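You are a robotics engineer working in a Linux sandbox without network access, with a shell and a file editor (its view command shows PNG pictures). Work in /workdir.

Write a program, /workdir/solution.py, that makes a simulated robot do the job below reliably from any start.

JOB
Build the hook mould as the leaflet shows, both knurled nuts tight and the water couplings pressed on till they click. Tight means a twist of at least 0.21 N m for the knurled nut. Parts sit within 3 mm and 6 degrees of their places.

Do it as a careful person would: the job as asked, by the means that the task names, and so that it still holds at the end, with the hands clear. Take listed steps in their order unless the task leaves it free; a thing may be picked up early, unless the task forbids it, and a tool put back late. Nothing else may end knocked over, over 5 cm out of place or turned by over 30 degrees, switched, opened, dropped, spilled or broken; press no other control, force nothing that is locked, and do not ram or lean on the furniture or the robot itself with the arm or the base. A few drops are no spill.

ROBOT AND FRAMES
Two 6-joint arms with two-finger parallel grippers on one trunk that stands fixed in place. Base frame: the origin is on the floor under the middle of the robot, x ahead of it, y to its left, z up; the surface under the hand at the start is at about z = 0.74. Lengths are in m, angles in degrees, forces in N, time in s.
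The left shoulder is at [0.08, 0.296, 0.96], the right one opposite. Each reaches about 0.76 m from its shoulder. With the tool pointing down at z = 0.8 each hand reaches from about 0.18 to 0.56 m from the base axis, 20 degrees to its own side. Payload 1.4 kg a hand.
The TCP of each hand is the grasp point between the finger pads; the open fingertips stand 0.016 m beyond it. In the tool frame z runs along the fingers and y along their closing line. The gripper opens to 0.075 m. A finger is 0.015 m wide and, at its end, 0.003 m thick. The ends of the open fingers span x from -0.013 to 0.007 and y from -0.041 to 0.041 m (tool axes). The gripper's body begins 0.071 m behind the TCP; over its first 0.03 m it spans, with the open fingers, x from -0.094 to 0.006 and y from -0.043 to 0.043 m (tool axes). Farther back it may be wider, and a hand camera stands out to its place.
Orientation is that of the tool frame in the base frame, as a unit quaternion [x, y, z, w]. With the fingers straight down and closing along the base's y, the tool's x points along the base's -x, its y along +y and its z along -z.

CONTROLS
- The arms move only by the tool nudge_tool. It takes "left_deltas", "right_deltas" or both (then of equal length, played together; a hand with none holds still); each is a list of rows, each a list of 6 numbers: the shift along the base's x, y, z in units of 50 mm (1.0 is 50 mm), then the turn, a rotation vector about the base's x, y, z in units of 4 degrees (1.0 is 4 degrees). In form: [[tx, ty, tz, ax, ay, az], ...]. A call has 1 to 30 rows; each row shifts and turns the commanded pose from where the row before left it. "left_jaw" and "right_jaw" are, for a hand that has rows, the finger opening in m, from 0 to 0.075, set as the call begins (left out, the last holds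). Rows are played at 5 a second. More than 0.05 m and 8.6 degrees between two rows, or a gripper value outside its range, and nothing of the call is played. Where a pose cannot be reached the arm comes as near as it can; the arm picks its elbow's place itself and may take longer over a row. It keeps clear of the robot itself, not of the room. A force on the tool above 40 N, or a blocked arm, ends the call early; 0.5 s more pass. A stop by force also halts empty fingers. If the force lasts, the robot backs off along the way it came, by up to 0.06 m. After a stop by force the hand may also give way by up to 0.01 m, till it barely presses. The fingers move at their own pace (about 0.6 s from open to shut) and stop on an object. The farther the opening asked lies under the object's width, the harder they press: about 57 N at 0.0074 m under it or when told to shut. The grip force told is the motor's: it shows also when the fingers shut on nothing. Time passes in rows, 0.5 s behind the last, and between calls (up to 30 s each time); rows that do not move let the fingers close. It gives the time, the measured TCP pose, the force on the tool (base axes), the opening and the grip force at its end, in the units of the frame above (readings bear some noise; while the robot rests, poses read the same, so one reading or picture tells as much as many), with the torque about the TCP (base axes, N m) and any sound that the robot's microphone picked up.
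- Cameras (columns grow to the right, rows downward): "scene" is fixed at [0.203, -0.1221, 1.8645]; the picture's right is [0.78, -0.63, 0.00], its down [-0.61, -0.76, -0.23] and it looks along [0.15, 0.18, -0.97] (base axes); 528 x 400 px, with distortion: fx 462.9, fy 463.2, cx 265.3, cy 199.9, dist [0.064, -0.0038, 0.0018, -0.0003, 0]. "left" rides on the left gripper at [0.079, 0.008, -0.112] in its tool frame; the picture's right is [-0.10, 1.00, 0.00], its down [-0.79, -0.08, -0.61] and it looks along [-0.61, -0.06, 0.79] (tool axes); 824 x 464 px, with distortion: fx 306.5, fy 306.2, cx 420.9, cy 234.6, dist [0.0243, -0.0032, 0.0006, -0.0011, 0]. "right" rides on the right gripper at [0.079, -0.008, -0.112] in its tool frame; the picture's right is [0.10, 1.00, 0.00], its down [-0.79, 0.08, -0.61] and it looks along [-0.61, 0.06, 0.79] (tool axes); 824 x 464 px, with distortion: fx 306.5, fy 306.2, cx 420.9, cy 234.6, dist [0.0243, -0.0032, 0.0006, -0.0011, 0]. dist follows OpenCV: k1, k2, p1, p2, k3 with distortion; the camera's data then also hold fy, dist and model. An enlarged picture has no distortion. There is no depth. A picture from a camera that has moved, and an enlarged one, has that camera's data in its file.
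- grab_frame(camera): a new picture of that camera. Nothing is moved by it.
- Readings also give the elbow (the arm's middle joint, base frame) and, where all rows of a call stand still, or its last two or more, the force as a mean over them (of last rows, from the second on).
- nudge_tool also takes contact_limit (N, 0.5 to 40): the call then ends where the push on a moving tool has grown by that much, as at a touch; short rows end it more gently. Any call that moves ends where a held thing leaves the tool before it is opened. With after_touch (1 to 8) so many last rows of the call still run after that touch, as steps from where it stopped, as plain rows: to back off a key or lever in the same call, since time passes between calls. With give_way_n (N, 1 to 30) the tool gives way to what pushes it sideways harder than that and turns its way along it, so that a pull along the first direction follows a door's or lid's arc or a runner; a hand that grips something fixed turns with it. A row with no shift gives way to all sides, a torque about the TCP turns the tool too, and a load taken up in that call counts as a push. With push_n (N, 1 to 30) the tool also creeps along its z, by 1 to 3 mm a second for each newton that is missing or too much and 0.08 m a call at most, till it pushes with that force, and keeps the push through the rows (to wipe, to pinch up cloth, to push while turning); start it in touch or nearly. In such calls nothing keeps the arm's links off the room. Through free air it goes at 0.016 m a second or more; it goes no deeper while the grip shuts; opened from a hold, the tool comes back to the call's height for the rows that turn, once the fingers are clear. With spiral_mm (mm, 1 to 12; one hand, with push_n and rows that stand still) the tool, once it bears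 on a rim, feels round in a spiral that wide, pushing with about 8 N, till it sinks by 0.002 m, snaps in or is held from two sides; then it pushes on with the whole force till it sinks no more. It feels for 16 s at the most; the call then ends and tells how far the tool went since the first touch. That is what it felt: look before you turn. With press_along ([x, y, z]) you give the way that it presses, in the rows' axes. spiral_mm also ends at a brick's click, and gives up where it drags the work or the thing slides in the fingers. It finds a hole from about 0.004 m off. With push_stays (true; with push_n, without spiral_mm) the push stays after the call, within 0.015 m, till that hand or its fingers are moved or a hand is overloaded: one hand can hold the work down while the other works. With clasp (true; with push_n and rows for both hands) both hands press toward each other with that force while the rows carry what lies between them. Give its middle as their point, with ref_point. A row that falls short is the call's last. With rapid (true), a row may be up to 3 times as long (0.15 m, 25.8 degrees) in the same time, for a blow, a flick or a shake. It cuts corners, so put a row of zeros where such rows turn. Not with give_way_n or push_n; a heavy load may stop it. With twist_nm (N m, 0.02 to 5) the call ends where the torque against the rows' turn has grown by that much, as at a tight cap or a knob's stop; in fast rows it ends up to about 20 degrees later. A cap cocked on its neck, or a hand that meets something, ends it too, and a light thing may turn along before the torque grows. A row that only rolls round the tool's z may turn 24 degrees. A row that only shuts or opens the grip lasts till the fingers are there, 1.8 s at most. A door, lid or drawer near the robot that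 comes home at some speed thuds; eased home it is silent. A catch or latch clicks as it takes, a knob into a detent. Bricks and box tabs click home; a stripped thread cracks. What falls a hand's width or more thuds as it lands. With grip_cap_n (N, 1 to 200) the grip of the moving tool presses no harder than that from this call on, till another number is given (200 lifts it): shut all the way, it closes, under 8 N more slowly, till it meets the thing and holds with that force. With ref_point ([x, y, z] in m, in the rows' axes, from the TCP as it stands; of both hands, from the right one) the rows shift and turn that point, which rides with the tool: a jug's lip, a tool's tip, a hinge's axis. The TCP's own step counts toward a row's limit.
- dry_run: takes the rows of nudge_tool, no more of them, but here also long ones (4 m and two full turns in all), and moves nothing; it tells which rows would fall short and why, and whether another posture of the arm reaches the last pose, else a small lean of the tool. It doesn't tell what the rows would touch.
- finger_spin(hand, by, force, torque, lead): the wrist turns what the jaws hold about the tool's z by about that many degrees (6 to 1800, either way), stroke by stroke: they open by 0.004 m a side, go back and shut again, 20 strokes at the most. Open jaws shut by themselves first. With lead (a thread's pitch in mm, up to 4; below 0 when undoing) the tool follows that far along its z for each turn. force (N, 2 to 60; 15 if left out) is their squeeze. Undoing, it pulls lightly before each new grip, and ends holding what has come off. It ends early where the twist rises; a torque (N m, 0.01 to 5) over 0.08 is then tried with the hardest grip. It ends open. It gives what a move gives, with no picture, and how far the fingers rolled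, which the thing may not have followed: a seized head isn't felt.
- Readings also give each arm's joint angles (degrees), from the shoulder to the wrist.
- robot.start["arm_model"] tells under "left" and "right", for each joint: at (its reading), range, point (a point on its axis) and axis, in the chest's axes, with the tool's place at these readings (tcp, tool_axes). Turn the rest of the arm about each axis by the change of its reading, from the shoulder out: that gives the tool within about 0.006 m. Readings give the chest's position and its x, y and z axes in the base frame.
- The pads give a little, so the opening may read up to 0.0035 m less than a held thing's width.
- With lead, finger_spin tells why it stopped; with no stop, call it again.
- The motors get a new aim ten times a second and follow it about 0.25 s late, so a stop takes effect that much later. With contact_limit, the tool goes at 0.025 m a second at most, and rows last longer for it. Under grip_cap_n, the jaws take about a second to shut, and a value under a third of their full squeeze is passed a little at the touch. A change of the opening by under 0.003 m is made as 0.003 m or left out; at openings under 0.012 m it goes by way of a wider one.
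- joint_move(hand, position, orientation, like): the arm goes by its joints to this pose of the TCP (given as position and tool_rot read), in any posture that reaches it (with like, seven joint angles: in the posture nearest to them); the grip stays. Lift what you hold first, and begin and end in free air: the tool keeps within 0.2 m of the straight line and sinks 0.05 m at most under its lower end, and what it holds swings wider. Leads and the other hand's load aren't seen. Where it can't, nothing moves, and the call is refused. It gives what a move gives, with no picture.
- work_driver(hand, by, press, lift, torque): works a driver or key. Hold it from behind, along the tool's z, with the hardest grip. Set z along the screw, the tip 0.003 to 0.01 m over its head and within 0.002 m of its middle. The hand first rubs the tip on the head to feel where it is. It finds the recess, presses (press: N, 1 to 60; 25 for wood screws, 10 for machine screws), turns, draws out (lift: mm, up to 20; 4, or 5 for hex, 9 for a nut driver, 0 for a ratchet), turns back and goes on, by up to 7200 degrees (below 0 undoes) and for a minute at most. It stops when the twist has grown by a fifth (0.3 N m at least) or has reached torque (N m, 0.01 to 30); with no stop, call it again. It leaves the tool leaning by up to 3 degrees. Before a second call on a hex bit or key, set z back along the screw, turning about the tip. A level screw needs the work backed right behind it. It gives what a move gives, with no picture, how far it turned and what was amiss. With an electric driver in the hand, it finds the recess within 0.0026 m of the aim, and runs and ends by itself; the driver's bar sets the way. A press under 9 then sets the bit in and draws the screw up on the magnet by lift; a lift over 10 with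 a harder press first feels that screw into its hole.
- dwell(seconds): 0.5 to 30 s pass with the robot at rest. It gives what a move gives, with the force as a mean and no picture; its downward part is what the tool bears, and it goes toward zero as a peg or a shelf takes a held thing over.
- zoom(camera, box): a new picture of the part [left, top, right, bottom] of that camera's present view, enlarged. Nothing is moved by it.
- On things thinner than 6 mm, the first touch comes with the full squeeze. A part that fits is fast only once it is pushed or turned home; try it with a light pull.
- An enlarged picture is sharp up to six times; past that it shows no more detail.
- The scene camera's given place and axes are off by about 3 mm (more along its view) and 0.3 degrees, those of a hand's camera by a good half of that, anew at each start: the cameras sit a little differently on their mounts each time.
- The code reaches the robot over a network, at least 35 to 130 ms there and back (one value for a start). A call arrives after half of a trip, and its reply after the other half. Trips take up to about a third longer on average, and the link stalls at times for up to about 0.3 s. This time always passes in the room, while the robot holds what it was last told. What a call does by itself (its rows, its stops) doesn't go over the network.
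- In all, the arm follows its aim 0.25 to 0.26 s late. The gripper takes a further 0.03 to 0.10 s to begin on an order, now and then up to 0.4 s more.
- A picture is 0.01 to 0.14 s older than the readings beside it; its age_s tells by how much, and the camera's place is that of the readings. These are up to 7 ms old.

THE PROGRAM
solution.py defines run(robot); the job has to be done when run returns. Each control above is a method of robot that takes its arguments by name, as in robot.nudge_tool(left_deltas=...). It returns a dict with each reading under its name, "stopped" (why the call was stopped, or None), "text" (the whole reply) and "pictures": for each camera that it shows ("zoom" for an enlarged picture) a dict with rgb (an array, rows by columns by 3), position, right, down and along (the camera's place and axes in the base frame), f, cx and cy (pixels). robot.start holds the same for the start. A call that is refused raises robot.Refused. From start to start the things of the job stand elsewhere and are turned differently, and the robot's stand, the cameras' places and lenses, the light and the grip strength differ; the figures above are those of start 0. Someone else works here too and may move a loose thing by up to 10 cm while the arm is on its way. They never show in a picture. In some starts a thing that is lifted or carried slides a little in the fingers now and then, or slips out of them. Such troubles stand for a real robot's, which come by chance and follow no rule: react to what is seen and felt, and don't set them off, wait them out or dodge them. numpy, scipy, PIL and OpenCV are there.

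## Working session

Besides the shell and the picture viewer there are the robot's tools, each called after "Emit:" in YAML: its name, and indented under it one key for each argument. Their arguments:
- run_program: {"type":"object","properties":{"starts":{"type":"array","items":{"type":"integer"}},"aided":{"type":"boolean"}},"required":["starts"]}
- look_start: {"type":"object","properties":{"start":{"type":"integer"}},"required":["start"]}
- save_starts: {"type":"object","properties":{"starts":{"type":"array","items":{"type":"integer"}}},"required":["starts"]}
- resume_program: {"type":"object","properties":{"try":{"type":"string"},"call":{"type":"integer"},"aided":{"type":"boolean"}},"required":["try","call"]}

Start 0 reads:
time_s: 0.0
left_position: [0.3181, 0.2332, 0.9932]
left_tool_rot: [-0.001, 1.0, -0.001, -0.001]
left_ft_force: [1.2, 0.4, 0.0]
left_moment: [-0.01, 0.01, -0.02]
left_finger_gap: 0.0749
left_gripper_force: 0.1
left_joint angles: [12.4, 8.3, 0.0, 92.7, 79.1, 89.9, 12.4]
left_elbow: [0.1169, 0.2879, 1.2211]
right_position: [0.2653, -0.0662, 0.9937]
right_tool_rot: [-0.003, 1.0, 0.0, 0.002]
right_ft_force: [-0.4, -0.5, -0.1]
right_moment: [0.03, -0.03, 0.05]
right_finger_gap: 0.0749
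right_gripper_force: 0.1
right_joint angles: [43.2, 15.3, 0.0, 84.0, 80.5, 90.1, 43.0]
right_elbow: [0.125, -0.239, 1.2151]
chest position: [-0.0001, 0.0001, 0.96]
chest axes: [[1.0, 0.0004, 0.0], [-0.0004, 1.0, 0.0], [0.0, 0.0, 1.0]]
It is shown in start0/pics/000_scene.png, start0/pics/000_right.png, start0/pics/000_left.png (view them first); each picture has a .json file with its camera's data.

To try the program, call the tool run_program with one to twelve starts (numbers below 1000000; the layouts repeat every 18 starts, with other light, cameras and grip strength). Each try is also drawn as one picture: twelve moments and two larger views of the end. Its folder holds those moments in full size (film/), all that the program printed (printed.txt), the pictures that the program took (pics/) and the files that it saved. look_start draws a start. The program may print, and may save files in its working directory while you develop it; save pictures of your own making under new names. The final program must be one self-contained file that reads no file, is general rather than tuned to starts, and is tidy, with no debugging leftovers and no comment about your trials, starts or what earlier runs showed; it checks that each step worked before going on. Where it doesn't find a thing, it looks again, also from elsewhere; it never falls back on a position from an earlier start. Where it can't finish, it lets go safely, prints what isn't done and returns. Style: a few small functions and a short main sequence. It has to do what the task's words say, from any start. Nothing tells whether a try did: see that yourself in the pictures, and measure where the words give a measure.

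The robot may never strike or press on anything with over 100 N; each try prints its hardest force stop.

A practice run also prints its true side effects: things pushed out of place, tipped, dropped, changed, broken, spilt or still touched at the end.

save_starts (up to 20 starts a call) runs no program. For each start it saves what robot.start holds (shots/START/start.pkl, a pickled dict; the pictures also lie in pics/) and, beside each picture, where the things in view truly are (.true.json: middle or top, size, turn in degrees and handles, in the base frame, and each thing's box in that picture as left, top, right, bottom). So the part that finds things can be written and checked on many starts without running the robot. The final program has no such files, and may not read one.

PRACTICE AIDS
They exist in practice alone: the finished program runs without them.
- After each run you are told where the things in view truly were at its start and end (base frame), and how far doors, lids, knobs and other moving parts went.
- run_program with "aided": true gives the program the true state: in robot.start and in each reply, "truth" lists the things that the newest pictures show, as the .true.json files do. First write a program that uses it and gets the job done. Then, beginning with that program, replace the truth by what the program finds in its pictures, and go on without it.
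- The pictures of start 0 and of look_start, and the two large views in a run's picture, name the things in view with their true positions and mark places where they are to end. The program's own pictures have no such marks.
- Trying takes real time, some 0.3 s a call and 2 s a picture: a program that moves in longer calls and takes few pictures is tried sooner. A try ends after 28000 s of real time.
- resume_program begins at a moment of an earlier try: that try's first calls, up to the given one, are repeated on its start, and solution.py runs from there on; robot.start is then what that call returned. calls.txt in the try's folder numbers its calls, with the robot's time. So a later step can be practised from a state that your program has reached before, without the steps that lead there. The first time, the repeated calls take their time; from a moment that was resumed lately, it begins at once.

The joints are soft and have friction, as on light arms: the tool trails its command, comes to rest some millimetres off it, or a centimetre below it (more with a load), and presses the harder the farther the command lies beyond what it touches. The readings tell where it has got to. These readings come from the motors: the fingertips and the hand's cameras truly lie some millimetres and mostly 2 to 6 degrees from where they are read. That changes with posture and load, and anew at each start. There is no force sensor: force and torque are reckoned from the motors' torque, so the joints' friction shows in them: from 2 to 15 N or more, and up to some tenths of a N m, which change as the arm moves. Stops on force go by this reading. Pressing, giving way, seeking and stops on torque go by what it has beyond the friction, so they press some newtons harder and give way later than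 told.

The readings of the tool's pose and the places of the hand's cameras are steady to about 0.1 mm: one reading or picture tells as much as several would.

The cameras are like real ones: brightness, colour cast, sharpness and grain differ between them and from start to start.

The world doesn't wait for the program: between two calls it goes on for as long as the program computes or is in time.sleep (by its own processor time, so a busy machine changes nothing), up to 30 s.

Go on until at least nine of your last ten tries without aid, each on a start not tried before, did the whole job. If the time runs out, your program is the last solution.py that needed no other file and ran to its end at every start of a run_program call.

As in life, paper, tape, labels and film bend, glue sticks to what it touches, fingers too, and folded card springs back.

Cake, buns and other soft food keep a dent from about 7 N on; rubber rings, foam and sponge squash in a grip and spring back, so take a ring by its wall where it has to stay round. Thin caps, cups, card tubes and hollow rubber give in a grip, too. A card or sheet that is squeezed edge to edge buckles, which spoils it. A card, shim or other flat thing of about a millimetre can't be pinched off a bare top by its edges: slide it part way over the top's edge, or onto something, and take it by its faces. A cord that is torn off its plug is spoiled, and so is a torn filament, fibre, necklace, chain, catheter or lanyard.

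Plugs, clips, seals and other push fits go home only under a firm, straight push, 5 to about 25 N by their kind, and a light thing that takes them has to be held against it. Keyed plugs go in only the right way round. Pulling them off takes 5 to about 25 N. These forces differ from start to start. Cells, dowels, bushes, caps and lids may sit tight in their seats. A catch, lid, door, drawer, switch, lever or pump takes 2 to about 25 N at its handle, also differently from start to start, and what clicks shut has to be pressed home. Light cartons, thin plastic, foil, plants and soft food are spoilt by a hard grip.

```bash
cd /workdir; ls -laR . | head -50; cat start0/pics/*.json; nproc; free -g; python3 -V
```

```text
.:
total 16
drwxr-xr-x  4 agent agent 4096 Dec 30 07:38 .
drwxr-xr-x 22 root  root  4096 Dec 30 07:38 ..
drwxr-xr-x  2 agent agent 4096 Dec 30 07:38 pics
drwxr-xr-x  3 agent agent 4096 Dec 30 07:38 start0

./pics:
total 8
drwxr-xr-x 2 agent agent 4096 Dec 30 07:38 .
drwxr-xr-x 4 agent agent 4096 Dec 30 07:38 ..

./start0:
total 12
drwxr-xr-x 3 agent agent 4096 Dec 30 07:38 .
drwxr-xr-x 4 agent agent 4096 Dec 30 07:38 ..
drwxr-xr-x 2 agent agent 4096 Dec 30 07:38 pics

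./start0/pics:
total 1396
drwxr-xr-x 2 agent agent   4096 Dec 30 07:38 .
drwxr-xr-x 3 agent agent   4096 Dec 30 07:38 ..
-rw-r--r-- 1 agent agent    276 Jan  1  1970 000_left.json
-rw-r--r-- 1 agent agent 620831 Jan  1  1970 000_left.png
-rw-r--r-- 1 agent agent    279 Jan  1  1970 000_right.json
-rw-r--r-- 1 agent agent 484256 Jan  1  1970 000_right.png
-rw-r--r-- 1 agent agent    275 Jan  1  1970 000_scene.json
-rw-r--r-- 1 agent agent 295854 Jan  1  1970 000_scene.png
{"position": [0.2404, 0.2405, 1.1051], "right": [0.097, 0.9952, -0.0026], "down": [0.7888, -0.0753, 0.61], "along": [0.6069, -0.0612, -0.7924], "f": 306.5, "cx": 420.9, "cy": 234.6, "fy": 306.2, "dist": [0.0243, -0.0032, 0.0006, -0.0011, 0], "model": "radial", "age_s": 0.041}{"position": [0.1871, -0.0749, 1.1052], "right": [-0.1014, 0.9949, -0.0002], "down": [0.7847, 0.0801, 0.6147], "along": [0.6116, 0.0622, -0.7888], "f": 306.5, "cx": 420.9, "cy": 234.6, "fy": 306.2, "dist": [0.0243, -0.0032, 0.0006, -0.0011, 0], "model": "radial", "age_s": 0.024}{"position": [0.203, -0.1221, 1.8645], "right": [0.7802, -0.6255, 0.0], "down": [-0.6083, -0.7587, -0.233], "along": [0.1458, 0.1818, -0.9725], "f": 462.9, "cx": 265.3, "cy": 199.9, "fy": 463.2, "dist": [0.064, -0.0038, 0.0018, -0.0003, 0], "model": "radial", "age_s": 0.027}2
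               total        used        free      shared  buff/cache   available
Mem:               3           0           3           0           0           3
Swap:              0           0           0
Python 3.13.15
```

View /workdir/start0/pics/000_scene.png

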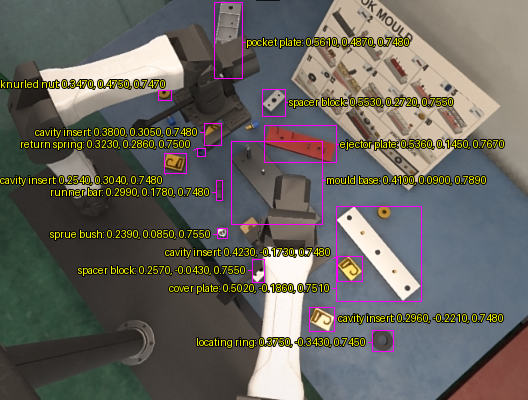

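View /workdir/start0/pics/000_right.png

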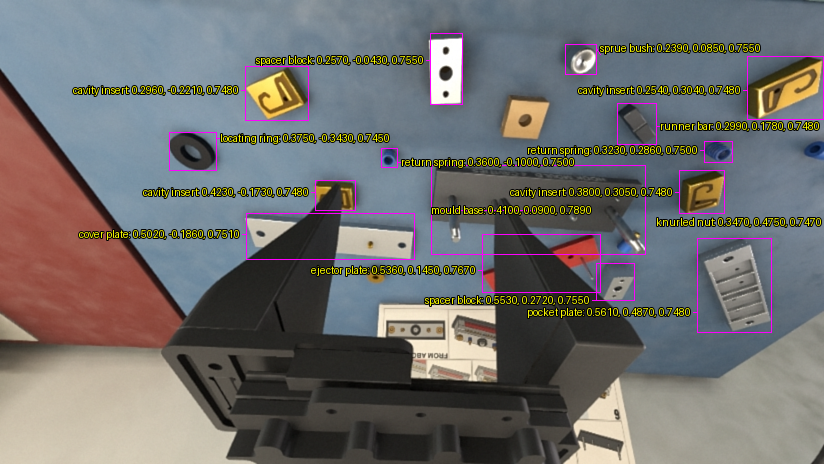

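View /workdir/start0/pics/000_left.png

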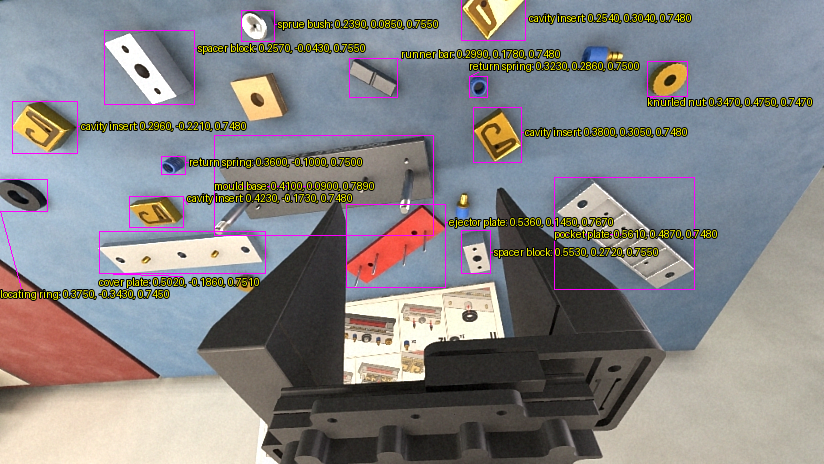

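Emit:
save_starts:
  starts: [0,1,2,3,4,5,6,7,8,9,10,11,12,13,14,15,16,17]

```text
shots/0: start.pkl, pics/000_scene.true.json, pics/000_right.true.json, pics/000_left.true.json
shots/1: start.pkl, pics/000_scene.true.json, pics/000_right.true.json, pics/000_left.true.json
shots/2: start.pkl, pics/000_scene.true.json, pics/000_right.true.json, pics/000_left.true.json
shots/3: start.pkl, pics/000_scene.true.json, pics/000_right.true.json, pics/000_left.true.json
shots/4: start.pkl, pics/000_scene.true.json, pics/000_right.true.json, pics/000_left.true.json
shots/5: start.pkl, pics/000_scene.true.json, pics/000_right.true.json, pics/000_left.true.json
shots/6: start.pkl, pics/000_scene.true.json, pics/000_right.true.json, pics/000_left.true.json
shots/7: start.pkl, pics/000_scene.true.json, pics/000_right.true.json, pics/000_left.true.json
shots/8: start.pkl, pics/000_scene.true.json, pics/000_right.true.json, pics/000_left.true.json
shots/9: start.pkl, pics/000_scene.true.json, pics/000_right.true.json, pics/000_left.true.json
shots/10: start.pkl, pics/000_scene.true.json, pics/000_right.true.json, pics/000_left.true.json
shots/11: start.pkl, pics/000_scene.true.json, pics/000_right.true.json, pics/000_left.true.json
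shots/12: start.pkl, pics/000_scene.true.json, pics/000_right.true.json, pics/000_left.true.json
shots/13: start.pkl, pics/000_scene.true.json, pics/000_right.true.json, pics/000_left.true.json
shots/14: start.pkl, pics/000_scene.true.json, pics/000_right.true.json, pics/000_left.true.json
shots/15: start.pkl, pics/000_scene.true.json, pics/000_right.true.json, pics/000_left.true.json
shots/16: start.pkl, pics/000_scene.true.json, pics/000_right.true.json, pics/000_left.true.json
shots/17: start.pkl, pics/000_scene.true.json, pics/000_right.true.json, pics/000_left.true.json
```

```bash
cd /workdir; ls shots shots/0 shots/0/pics; cat shots/0/pics/*scene*.true.json; pip list 2>/dev/null; which gcc g++ cc
```

```text
shots:
0
1
10
11
12
13
14
15
16
17
2
3
4
5
6
7
8
9

shots/0:
pics
start.pkl

shots/0/pics:
000_left.json
000_left.png
000_left.true.json
000_right.json
000_right.png
000_right.true.json
000_scene.json
000_scene.png
000_scene.true.json
{"time_s": 0.0, "things": [{"name": "mould base", "centre": [0.41, 0.09, 0.789], "size": [0.262, 0.08, 0.098], "yaw": -90.0, "tilt": 0, "foot_top_z": [0.74, 0.838], "box": [231, 141, 322, 224]}, {"name": "spacer block", "centre": [0.553, 0.272, 0.755], "size": [0.03, 0.056, 0.03], "yaw": -82.0, "tilt": 0, "foot_top_z": [0.74, 0.77], "box": [262, 89, 285, 116]}, {"name": "return spring", "centre": [0.323, 0.286, 0.75], "size": [0.017, 0.016, 0.019], "yaw": 169.0, "tilt": 0, "foot_top_z": [0.74, 0.759], "box": [197, 148, 205, 156]}, {"name": "spacer block", "centre": [0.257, -0.043, 0.755], "size": [0.03, 0.056, 0.03], "yaw": -83.0, "tilt": 0, "foot_top_z": [0.74, 0.77], "box": [252, 259, 264, 282]}, {"name": "return spring", "centre": [0.36, -0.1, 0.75], "size": [0.017, 0.016, 0.019], "yaw": 154.0, "tilt": 0, "foot_top_z": [0.74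, 0.759]}, {"name": "ejector plate", "centre": [0.536, 0.145, 0.767], "size": [0.176, 0.05, 0.055], "yaw": 124.0, "tilt": 0, "foot_top_z": [0.74, 0.795], "box": [264, 125, 336, 162]}, {"name": "pocket plate", "centre": [0.561, 0.487, 0.748], "size": [0.242, 0.056, 0.016], "yaw": 45.0, "tilt": 0, "foot_top_z": [0.74, 0.756], "box": [214, 2, 242, 78]}, {"name": "cavity insert", "centre": [0.254, 0.304, 0.748], "size": [0.036, 0.048, 0.016], "yaw": 38.0, "tilt": 0, "foot_top_z": [0.74, 0.756], "box": [164, 153, 186, 173]}, {"name": "cavity insert", "centre": [0.38, 0.305, 0.748], "size": [0.036, 0.048, 0.016], "yaw": 118.0, "tilt": 0, "foot_top_z": [0.74, 0.756], "box": [204, 123, 221, 145]}, {"name": "cavity insert", "centre": [0.423, -0.173, 0.748], "size": [0.036, 0.048, 0.016], "yaw": -179.0, "tilt": 0, "foot_top_z": [0.74, 0.756], "box": [337, 256, 362, 281]}, {"name": "cavity insert", "centre": [0.296, -0.221, 0.748], "size": [0.036, 0.048, 0.016], "yaw": -155.0, "tilt": 0, "foot_top_z": [0.74, 0.756], "box": [309, 307, 334, 331]}, {"name": "runner bar", "centre": [0.299, 0.178, 0.748], "size": [0.014, 0.048, 0.016], "yaw": 143.0, "tilt": 0, "foot_top_z": [0.74, 0.756], "box": [216, 180, 222, 200]}, {"name": "cover plate", "centre": [0.502, -0.186, 0.751], "size": [0.242, 0.056, 0.022], "yaw": -91.0, "tilt": 0, "foot_top_z": [0.74, 0.762], "box": [336, 206, 421, 301]}, {"name": "sprue bush", "centre": [0.239, 0.085, 0.755], "size": [0.022, 0.022, 0.03], "yaw": 87.0, "tilt": 0, "foot_top_z": [0.74, 0.769], "box": [217, 228, 227, 238]}, {"name": "locating ring", "centre": [0.375, -0.343, 0.745], "size": [0.046, 0.046, 0.01], "yaw": -124.0, "tilt": 0, "foot_top_z": [0.74, 0.75], "box": [372, 330, 393, 351]}, {"name": "knurled nut", "centre": [0.347, 0.475, 0.747], "size":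 [0.03, 0.03, 0.014], "yaw": -21.0, "tilt": 0, "foot_top_z": [0.74, 0.754], "box": [158, 90, 171, 100]}]}which: no gcc in (/usr/local/sbin:/usr/local/bin:/usr/sbin:/usr/bin:/sbin:/bin)
which: no g++ in (/usr/local/sbin:/usr/local/bin:/usr/sbin:/usr/bin:/sbin:/bin)
which: no cc in (/usr/local/sbin:/usr/local/bin:/usr/sbin:/usr/bin:/sbin:/bin)
```

```bash
cd /workdir; python3 -c "
import pickle,numpy as np,cv2,scipy,PIL
print(np.__version__,cv2.__version__,scipy.__version__,PIL.__version__)
s=pickle.load(open('shots/0/start.pkl','rb'))
for k,v in s.items():
    if k=='pictures':
        for c,p in v.items():
            print(c,{kk:(vv.shape if kk=='rgb' else vv) for kk,vv in p.items()})
    else: print(k,v)
"
python3 -c "
import importlib
for m in ['torch','sklearn','matplotlib','numba','mujoco','skimage','jax']:
    try: importlib.import_module(m); print(m,'ok')
    except Exception as e: print(m,'no')
"
mkdir -p tmp; python3 -c "
import cv2,numpy as np
ims=[cv2.imread(f'shots/{i}/pics/000_scene.png') for i in range(18)]
print([i.shape for i in ims])
for k in range(2):
  g=np.vstack([np.hstack(ims[k*9+3*r:k*9+3*r+3]) for r in range(3)])
  cv2.imwrite(f'tmp/scenes{k}.png',g)
"
```

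```text
2.3.5 4.12.0 1.16.1 12.3.0
stopped None
text time_s: 0.0
left_position: [0.3181, 0.2332, 0.9932]
left_tool_rot: [-0.001, 1.0, -0.001, -0.001]
left_ft_force: [1.2, 0.4, 0.0]
left_moment: [-0.01, 0.01, -0.02]
left_finger_gap: 0.0749
left_gripper_force: 0.1
left_joint angles: [12.4, 8.3, 0.0, 92.7, 79.1, 89.9, 12.4]
left_elbow: [0.1169, 0.2879, 1.2211]
right_position: [0.2653, -0.0662, 0.9937]
right_tool_rot: [-0.003, 1.0, 0.0, 0.002]
right_ft_force: [-0.4, -0.5, -0.1]
right_moment: [0.03, -0.03, 0.05]
right_finger_gap: 0.0749
right_gripper_force: 0.1
right_joint angles: [43.2, 15.3, 0.0, 84.0, 80.5, 90.1, 43.0]
right_elbow: [0.125, -0.239, 1.2151]
chest position: [-0.0001, 0.0001, 0.96]
chest axes: [[1.0, 0.0004, 0.0], [-0.0004, 1.0, 0.0], [0.0, 0.0, 1.0]]
time_s 0.0
left_position [0.3181, 0.2332, 0.9932]
left_tool_rot [-0.001, 1.0, -0.001, -0.001]
left_ft_force [1.2, 0.4, 0.0]
left_moment [-0.01, 0.01, -0.02]
left_finger_gap 0.0749
left_gripper_force 0.1
left_joint angles [12.4, 8.3, 0.0, 92.7, 79.1, 89.9, 12.4]
left_elbow [0.1169, 0.2879, 1.2211]
right_position [0.2653, -0.0662, 0.9937]
right_tool_rot [-0.003, 1.0, 0.0, 0.002]
right_ft_force [-0.4, -0.5, -0.1]
right_moment [0.03, -0.03, 0.05]
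right_finger_gap 0.0749
right_gripper_force 0.1
right_joint angles [43.2, 15.3, 0.0, 84.0, 80.5, 90.1, 43.0]
right_elbow [0.125, -0.239, 1.2151]
chest position [-0.0001, 0.0001, 0.96]
chest axes [[1.0, 0.0004, 0.0], [-0.0004, 1.0, 0.0], [0.0, 0.0, 1.0]]
scene {'position': array([ 0.203 , -0.1221,  1.8645]), 'right': array([ 0.7802, -0.6255,  0.    ]), 'down': array([-0.6083, -0.7587, -0.233 ]), 'along': array([ 0.1458,  0.1818, -0.9725]), 'f': 462.9, 'cx': 265.3, 'cy': 199.9, 'fy': 463.2, 'dist': array([ 0.064 , -0.0038,  0.0018, -0.0003,  0.    ]), 'model': 'radial', 'age_s': 0.027, 'rgb': (400, 528, 3)}
right {'position': array([ 0.1871, -0.0749,  1.1052]), 'right': array([-1.014e-01,  9.949e-01, -2.000e-04]), 'down': array([0.7847, 0.0801, 0.6147]), 'along': array([ 0.6116,  0.0622, -0.7888]), 'f': 306.5, 'cx': 420.9, 'cy': 234.6, 'fy': 306.2, 'dist': array([ 0.0243, -0.0032,  0.0006, -0.0011,  0.    ]), 'model': 'radial', 'age_s': 0.024, 'rgb': (464, 824, 3)}
left {'position': array([0.2404, 0.2405, 1.1051]), 'right': array([ 0.097 ,  0.9952, -0.0026]), 'down': array([ 0.7888, -0.0753,  0.61  ]), 'along': array([ 0.6069, -0.0612, -0.7924]), 'f': 306.5, 'cx': 420.9, 'cy': 234.6, 'fy': 306.2, 'dist': array([ 0.0243, -0.0032,  0.0006, -0.0011,  0.    ]), 'model': 'radial', 'age_s': 0.041, 'rgb': (464, 824, 3)}
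arm_model {'left': {'at': [12.39, 8.27, 0.0, 92.74, 79.07, 89.87, 12.43], 'range': [[-148.0, 173.0], [-88.0, 118.0], [0.0, 0.0], [2.0, 175.0], [-88.0, 88.0], [2.0, 178.0], [-118.0, 118.0]], 'point': [[0.06, 0.3, -0.0409], [0.0795, 0.2957, 0.0], [0.0795, 0.2957, 0.0], [0.1166, 0.2875, 0.2613], [0.3627, 0.2335, 0.2734], [0.4012, 0.225, 0.1993], [0.3626, 0.2334, 0.1641]], 'axis': [[0.0, 0.0, -1.0], [0.2146, 0.9767, 0.0], [0.0, 0.0, 0.0], [0.2146, 0.9767, 0.0], [0.2146, 0.9767, 0.0], [0.9767, -0.2146, -0.0013], [0.0018, 0.0018, 1.0]], 'slides': [False, False, False, False, False, False, False], 'tcp': [0.3183, 0.2332, 0.0331], 'tool_axes': [[-1.0, -0.0007, 0.0018], [-0.0007, 1.0, -0.0018], [-0.0018, -0.0018, -1.0]]}, 'right': {'at': [43.24, 15.3, 0.0, 84.05, 80.46, 90.14, 43.0], 'range': [[-148.0, 173.0], [-88.0, 118.0], [0.0, 0.0], [2.0, 175.0], [-88.0, 88.0], [2.0, 178.0], [-118.0, 118.0]], 'point': [[0.06, -0.3, -0.0409], [0.0746, -0.2863, 0.0], [0.0746, -0.2863, 0.0], [0.1253, -0.2386, 0.2546], [0.3085, -0.0663, 0.2741], [0.3375, -0.0391, 0.2002], [0.3088, -0.0661, 0.1648]], 'axis': [[0.0, 0.0, 1.0], [-0.6851, 0.7285, 0.0], [0.0, 0.0, 0.0], [-0.6851, 0.7285, 0.0], [-0.6851, 0.7285, 0.0], [-0.7285, -0.6851, -0.0033], [0.004, 0.0005, -1.0]], 'slides': [False, False, False, False, False, False, False], 'tcp': [0.2654, -0.0662, 0.0336], 'tool_axes': [[-1.0, -0.0043, -0.004], [-0.0043, 1.0, 0.0005], [0.004, 0.0005, -1.0]]}}
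torch no
sklearn no
matplotlib no
numba no
mujoco ok
skimage no
jax no
[(400, 528, 3), (400, 528, 3), (400, 528, 3), (400, 528, 3), (400, 528, 3), (400, 528, 3), (400, 528, 3), (400, 528, 3), (400, 528, 3), (400, 528, 3), (400, 528, 3), (400, 528, 3), (400, 528, 3), (400, 528, 3), (400, 528, 3), (400, 528, 3), (400, 528, 3), (400, 528, 3)]
```

View /workdir/tmp/scenes0.png

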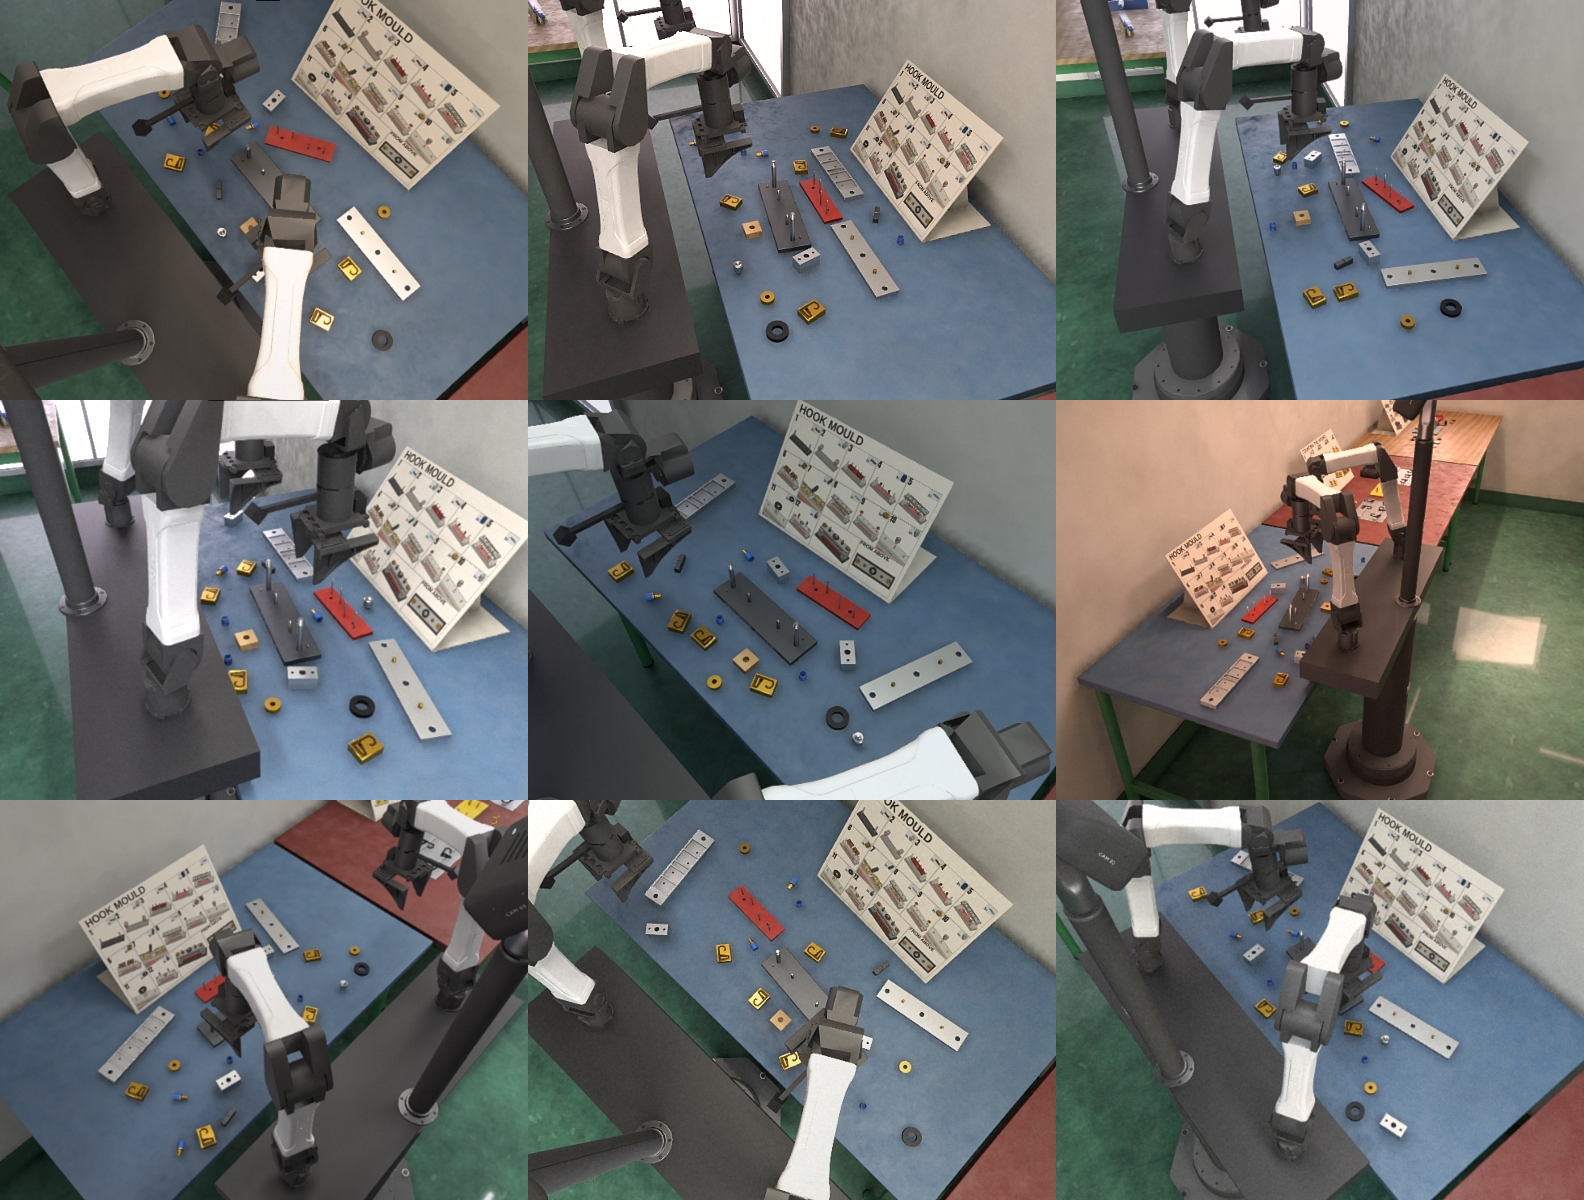

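View /workdir/tmp/scenes1.png

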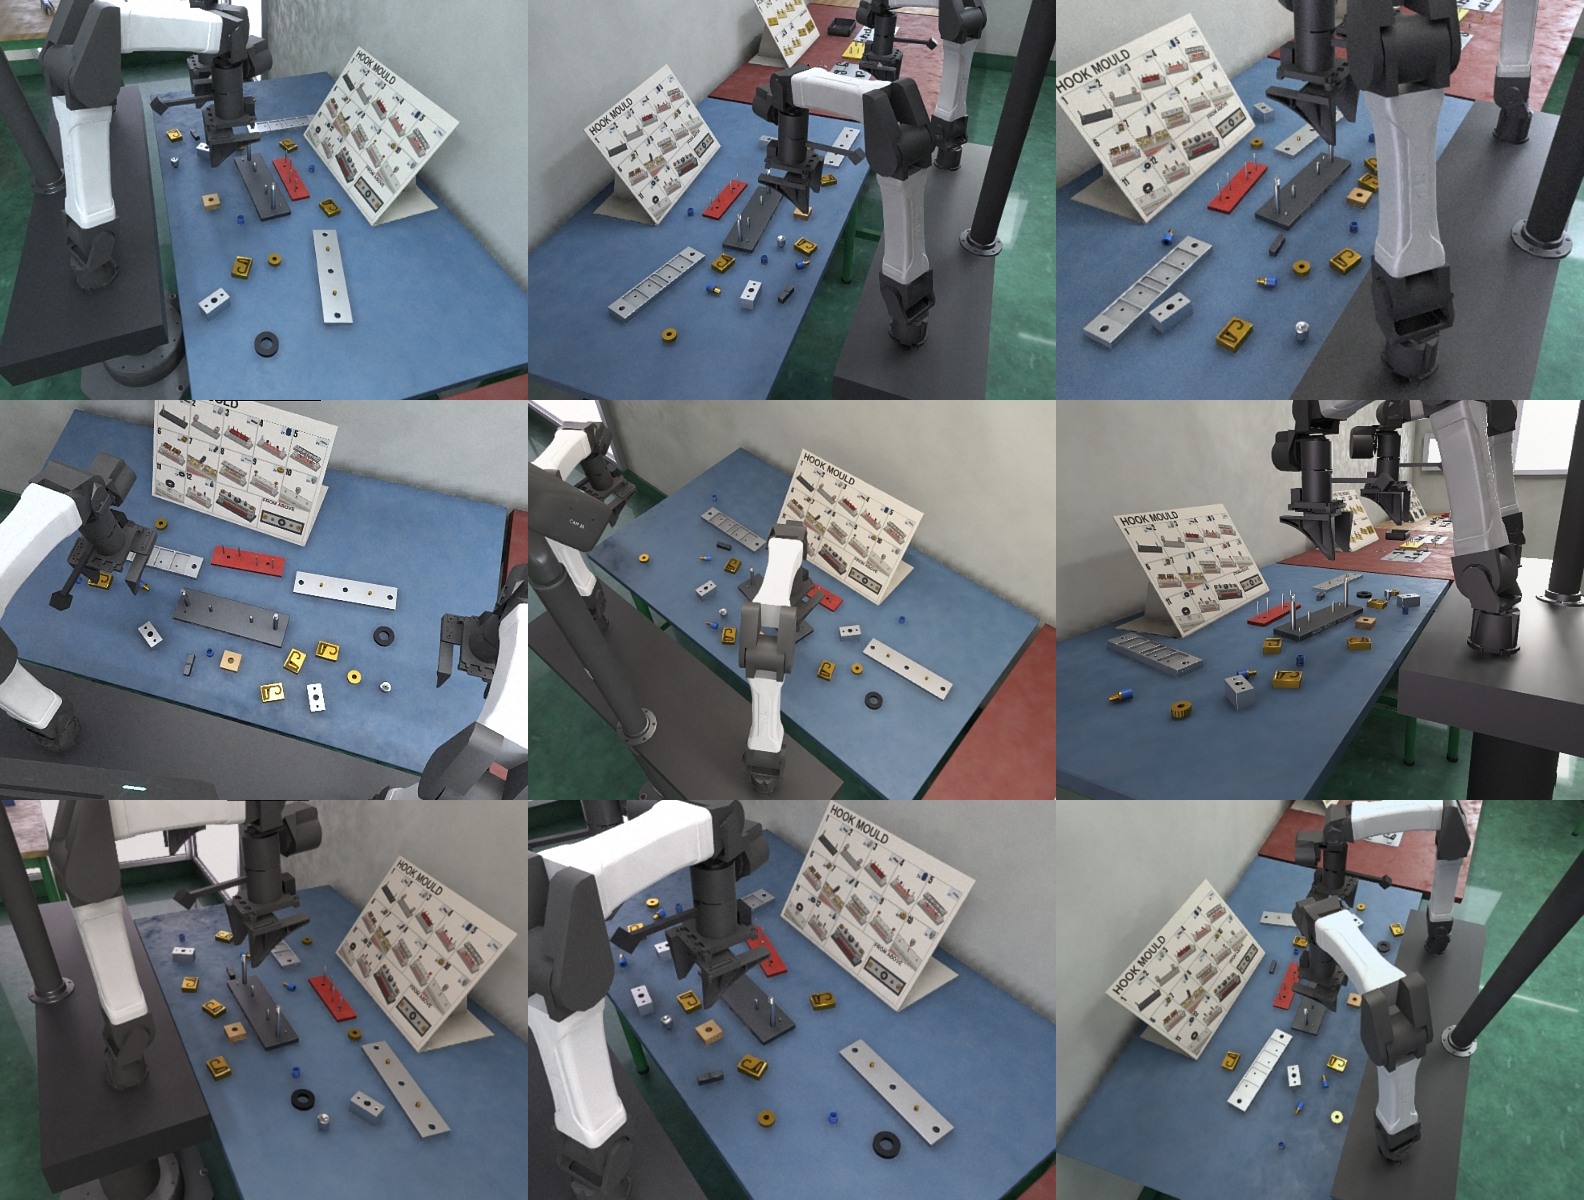

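```bash
cd /workdir; cat > solution.py <<'EOF'
import numpy as np, cv2
def run(robot):
    r=robot.zoom(camera="scene", box=[220,0,430,200])
    print(r.keys(), r['pictures'].keys(), r['pictures']['zoom']['rgb'].shape)
    print({k:v for k,v in r['pictures']['zoom'].items() if k!='rgb'})
    for b in ([235,20,325,90],[300,40,390,110],[340,60,430,130],[225,60,315,130],[270,80,360,150],[320,100,410,170],[225,90,315,160],[290,130,380,200]):
        r=robot.zoom(camera="scene", box=b)
    print(r['text'])
    print(robot.start.get('truth'))
    print(dir(robot))
EOF
```

```text
(no output)
```

Emit:
run_program:
  starts: [4]
  aided: true

```text
start 4: the program ran to its end; ended at 1 s after 9 calls; force stops 0; side effects: none; picture: runs/002_start4/film.png
truly, at the start (base frame, m): mould base middle [0.504, 0.11, 0.789], turned -91.0 degrees; spacer block middle [0.614, 0.179, 0.755], turned -12.0 degrees; return spring middle [0.428, 0.17, 0.75], turned -106.0 degrees; spacer block middle [0.56, -0.09, 0.755], turned -44.0 degrees; return spring middle [0.461, -0.057, 0.75], turned 102.0 degrees; ejector plate middle [0.646, 0.031, 0.767], turned 96.0 degrees; pocket plate middle [0.618, 0.498, 0.748], turned -175.0 degrees; cavity insert middle [0.361, 0.228, 0.748], turned 119.0 degrees; cavity insert middle [0.349, 0.439, 0.748], turned 90.0 degrees; cavity insert middle [0.389, -0.017, 0.748], turned -154.0 degrees; cavity insert middle [0.373, 0.158, 0.748], turned 2.0 degrees; runner bar middle [0.463, 0.363, 0.748], turned -56.0 degrees; cover plate middle [0.632, -0.218, 0.751], turned 162.0 degrees; sprue bush middle [0.438, -0.228, 0.755], turned -176.0 degrees; locating ring middle [0.447, -0.169, 0.745], turned -31.0 degrees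; knurled nut middle [0.321, 0.058, 0.747], turned -88.0 degrees
truly, at the end (base frame, m): mould base middle [0.504, 0.11, 0.789], turned -91.0 degrees; spacer block middle [0.614, 0.179, 0.755], turned -12.0 degrees; return spring middle [0.428, 0.17, 0.75], turned -106.0 degrees; spacer block middle [0.56, -0.09, 0.755], turned -44.0 degrees; return spring middle [0.461, -0.057, 0.75], turned 102.0 degrees; ejector plate middle [0.646, 0.031, 0.767], turned 96.0 degrees; pocket plate middle [0.618, 0.498, 0.748], turned -175.0 degrees; cavity insert middle [0.361, 0.228, 0.748], turned 119.0 degrees; cavity insert middle [0.349, 0.439, 0.748], turned 90.0 degrees; cavity insert middle [0.389, -0.017, 0.748], turned -154.0 degrees; cavity insert middle [0.373, 0.158, 0.748], turned 2.0 degrees; runner bar middle [0.463, 0.363, 0.748], turned -56.0 degrees; cover plate middle [0.632, -0.218, 0.751], turned 162.0 degrees; sprue bush middle [0.438, -0.228, 0.755], turned -176.0 degrees; locating ring middle [0.447, -0.169, 0.745], turned -31.0 degrees; knurled nut middle [0.321, 0.058, 0.747], turned -88.0 degrees
 0, 'foot_top_z': [0.74, 0.77]}, {'name': 'return spring', 'centre': [0.428, 0.17, 0.75], 'size': [0.017, 0.016, 0.019], 'yaw': -106.0, 'tilt': 0, 'foot_top_z': [0.74, 0.759]}, {'name': 'spacer block', 'centre': [0.56, -0.09, 0.755], 'size': [0.03, 0.056, 0.03], 'yaw': -44.0, 'tilt': 0, 'foot_top_z': [0.74, 0.77]}, {'name': 'return spring', 'centre': [0.461, -0.057, 0.75], 'size': [0.017, 0.016, 0.019], 'yaw': 102.0, 'tilt': 0, 'foot_top_z': [0.74, 0.759]}, {'name': 'ejector plate', 'centre': [0.646, 0.031, 0.767], 'size': [0.176, 0.05, 0.055], 'yaw': 96.0, 'tilt': 0, 'foot_top_z': [0.74, 0.795]}, {'name': 'pocket plate', 'centre': [0.618, 0.498, 0.748],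 'size': [0.242, 0.056, 0.016], 'yaw': -175.0, 'tilt': 0, 'foot_top_z': [0.74, 0.756]}, {'name': 'cavity insert', 'centre': [0.361, 0.228, 0.748], 'size': [0.036, 0.048, 0.016], 'yaw': 119.0, 'tilt': 0, 'foot_top_z': [0.74, 0.756]}, {'name': 'cavity insert', 'centre': [0.349, 0.439, 0.748], 'size': [0.036, 0.048, 0.016], 'yaw': 90.0, 'tilt': 0, 'foot_top_z': [0.74, 0.756]}, {'name': 'cavity insert', 'centre': [0.389, -0.017, 0.748], 'size': [0.036, 0.048, 0.016], 'yaw': -154.0, 'tilt': 0, 'foot_top_z': [0.74, 0.756]}, {'name': 'cavity insert', 'centre': [0.373, 0.158, 0.748], 'size': [0.036, 0.048, 0.016], 'yaw': 2.0, 'tilt': 0, 'foot_top_z': [0.74, 0.756]}, {'name': 'runner bar', 'centre': [0.463, 0.363, 0.748], 'size': [0.014, 0.048, 0.016], 'yaw': -56.0, 'tilt': 0, 'foot_top_z': [0.74, 0.756]}, {'name': 'cover plate', 'centre': [0.632, -0.218, 0.751], 'size': [0.242, 0.056, 0.022], 'yaw': 162.0, 'tilt': 0, 'foot_top_z': [0.74, 0.762]}, {'name': 'sprue bush', 'centre': [0.438, -0.228, 0.755], 'size': [0.022, 0.022, 0.03], 'yaw': -176.0, 'tilt': 0, 'foot_top_z': [0.74, 0.769]}, {'name': 'locating ring', 'centre': [0.447, -0.169, 0.745], 'size': [0.046, 0.046, 0.01], 'yaw': -31.0, 'tilt': 0, 'foot_top_z': [0.74, 0.75]}, {'name': 'knurled nut', 'centre': [0.321, 0.058, 0.747], 'size': [0.03, 0.03, 0.014], 'yaw': -88.0, 'tilt': 0, 'foot_top_z': [0.74, 0.754]}]
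['Refused', '__class__', '__delattr__', '__dict__', '__dir__', '__doc__', '__eq__', '__firstlineno__', '__format__', '__ge__', '__getattr__', '__getattribute__', '__getstate__', '__gt__', '__hash__', '__init__', '__init_subclass__', '__le__', '__lt__', '__module__', '__ne__', '__new__', '__reduce__', '__reduce_ex__', '__repr__', '__setattr__', '__sizeof__', '__static_attributes__', '__str__', '__subclasshook__', '__weakref__', '_answer', '_n', 'start']
```

```bash
cd /workdir; ls -R runs/002_start4; head -c 1500 runs/002_start4/printed.txt; cat runs/002_start4/calls.txt
```

```text
runs/002_start4:
calls.txt
film
film.png
pics
printed.txt
solution.py

runs/002_start4/film:
00_0s.png
01_0s.png
02_0s.png
03_0s.png
04_0s.png
05_0s.png
06_1s.png
07_1s.png
08_1s.png
09_1s.png
10_1s.png
11_1s.png

runs/002_start4/pics:
000_left.json
000_left.png
000_right.json
000_right.png
000_scene.json
000_scene.png
001_zoom.json
001_zoom.png
002_zoom.json
002_zoom.png
003_zoom.json
003_zoom.png
004_zoom.json
004_zoom.png
005_zoom.json
005_zoom.png
006_zoom.json
006_zoom.png
007_zoom.json
007_zoom.png
008_zoom.json
008_zoom.png
009_zoom.json
009_zoom.png
dict_keys(['stopped', 'text', '2.01 times; it has an f, cx and cy of its own', 'truth', 'pictures']) dict_keys(['zoom']) (399, 528, 3)
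{'position': array([ 0.0826, -0.4146,  1.7291]), 'right': array([ 0.715 , -0.6991,  0.    ]), 'down': array([-0.5662, -0.579 , -0.5866]), 'along': array([ 0.4101,  0.4194, -0.8099]), 'f': 1062.8, 'cx': 144.8, 'cy': 399.0, 'age_s': 0.063}
5.71 times; it has an f, cx and cy of its own
[{'name': 'mould base', 'centre': [0.504, 0.11, 0.789], 'size': [0.262, 0.08, 0.098], 'yaw': -91.0, 'tilt': 0, 'foot_top_z': [0.74, 0.838]}, {'name': 'spacer block', 'centre': [0.614, 0.179, 0.755], 'size': [0.03, 0.056, 0.03], 'yaw': -12.0, 'tilt': 0, 'foot_top_z': [0.74, 0.77]}, {'name': 'return spring', 'centre': [0.428, 0.17, 0.75], 'size': [0.017, 0.016, 0.019], 'yaw': -106.0, 'tilt': 0, 'foot_top_z': [0.74, 0.759]}, {'name': 'spacer block', 'centre': [0.56, -0.09, 0.755], 'size': [0.03, 0.056, 0.03], 'yaw': -44.0, 'tilt': 0, 'foot_top_z': [0.74, 0.77]}, {'name': 'return spring', 'centre': [0.461, -0.057, 0.75], 'size': [0.017, 0.016, 0.019], 'yaw': 102.0, 'tilt': 0, 'foot_top_z': [0.74, 0.759]}, {'name': 'ejector plate', 'centre': [0.646, 0.031, 0.767], 'size': [0.176, 0.05, 0.055], 'yaw': 96.0, 'tilt': 0, 'foot_top_z': [0.74, 0.795]}, {'name': 'pocket plate', 'centre': [0.618, 0.498, 0.748], 'size': [0.242, 0.056, 0.016], 'yaw': -175.0, 'tilt': 0, 'foot_top_z': [0.74, 0.756]}, {'name': 'cavity insert', 'centre': [0.361, 0.228, 0.748], 'size': [0.036, 0.048, 1 0.1 s zoom
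2 0.2 s zoom
3 0.3 s zoom
4 0.5 s zoom
5 0.6 s zoom
6 0.7 s zoom
7 0.8 s zoom
8 1.0 s zoom
9 1.1 s zoom
```

View /workdir/runs/002_start4/pics/001_zoom.png

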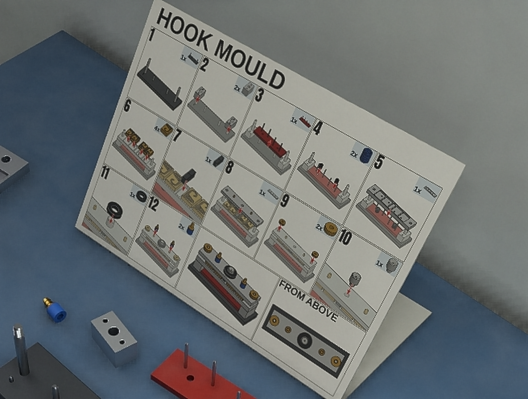

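```bash
cd /workdir; python3 -c "
import cv2,numpy as np
ims=[cv2.imread(f'runs/002_start4/pics/00{i}_zoom.png') for i in range(2,10)]
print([i.shape for i in ims])
ims=[cv2.resize(i,(528,400)) for i in ims]+[np.zeros((400,528,3),np.uint8)]
cv2.imwrite('tmp/z.png',np.vstack([np.hstack(ims[3*r:3*r+3]) for r in range(3)]))
"
```

```text
[(399, 528, 3), (399, 528, 3), (399, 528, 3), (399, 528, 3), (399, 528, 3), (399, 528, 3), (399, 528, 3), (399, 528, 3)]
```

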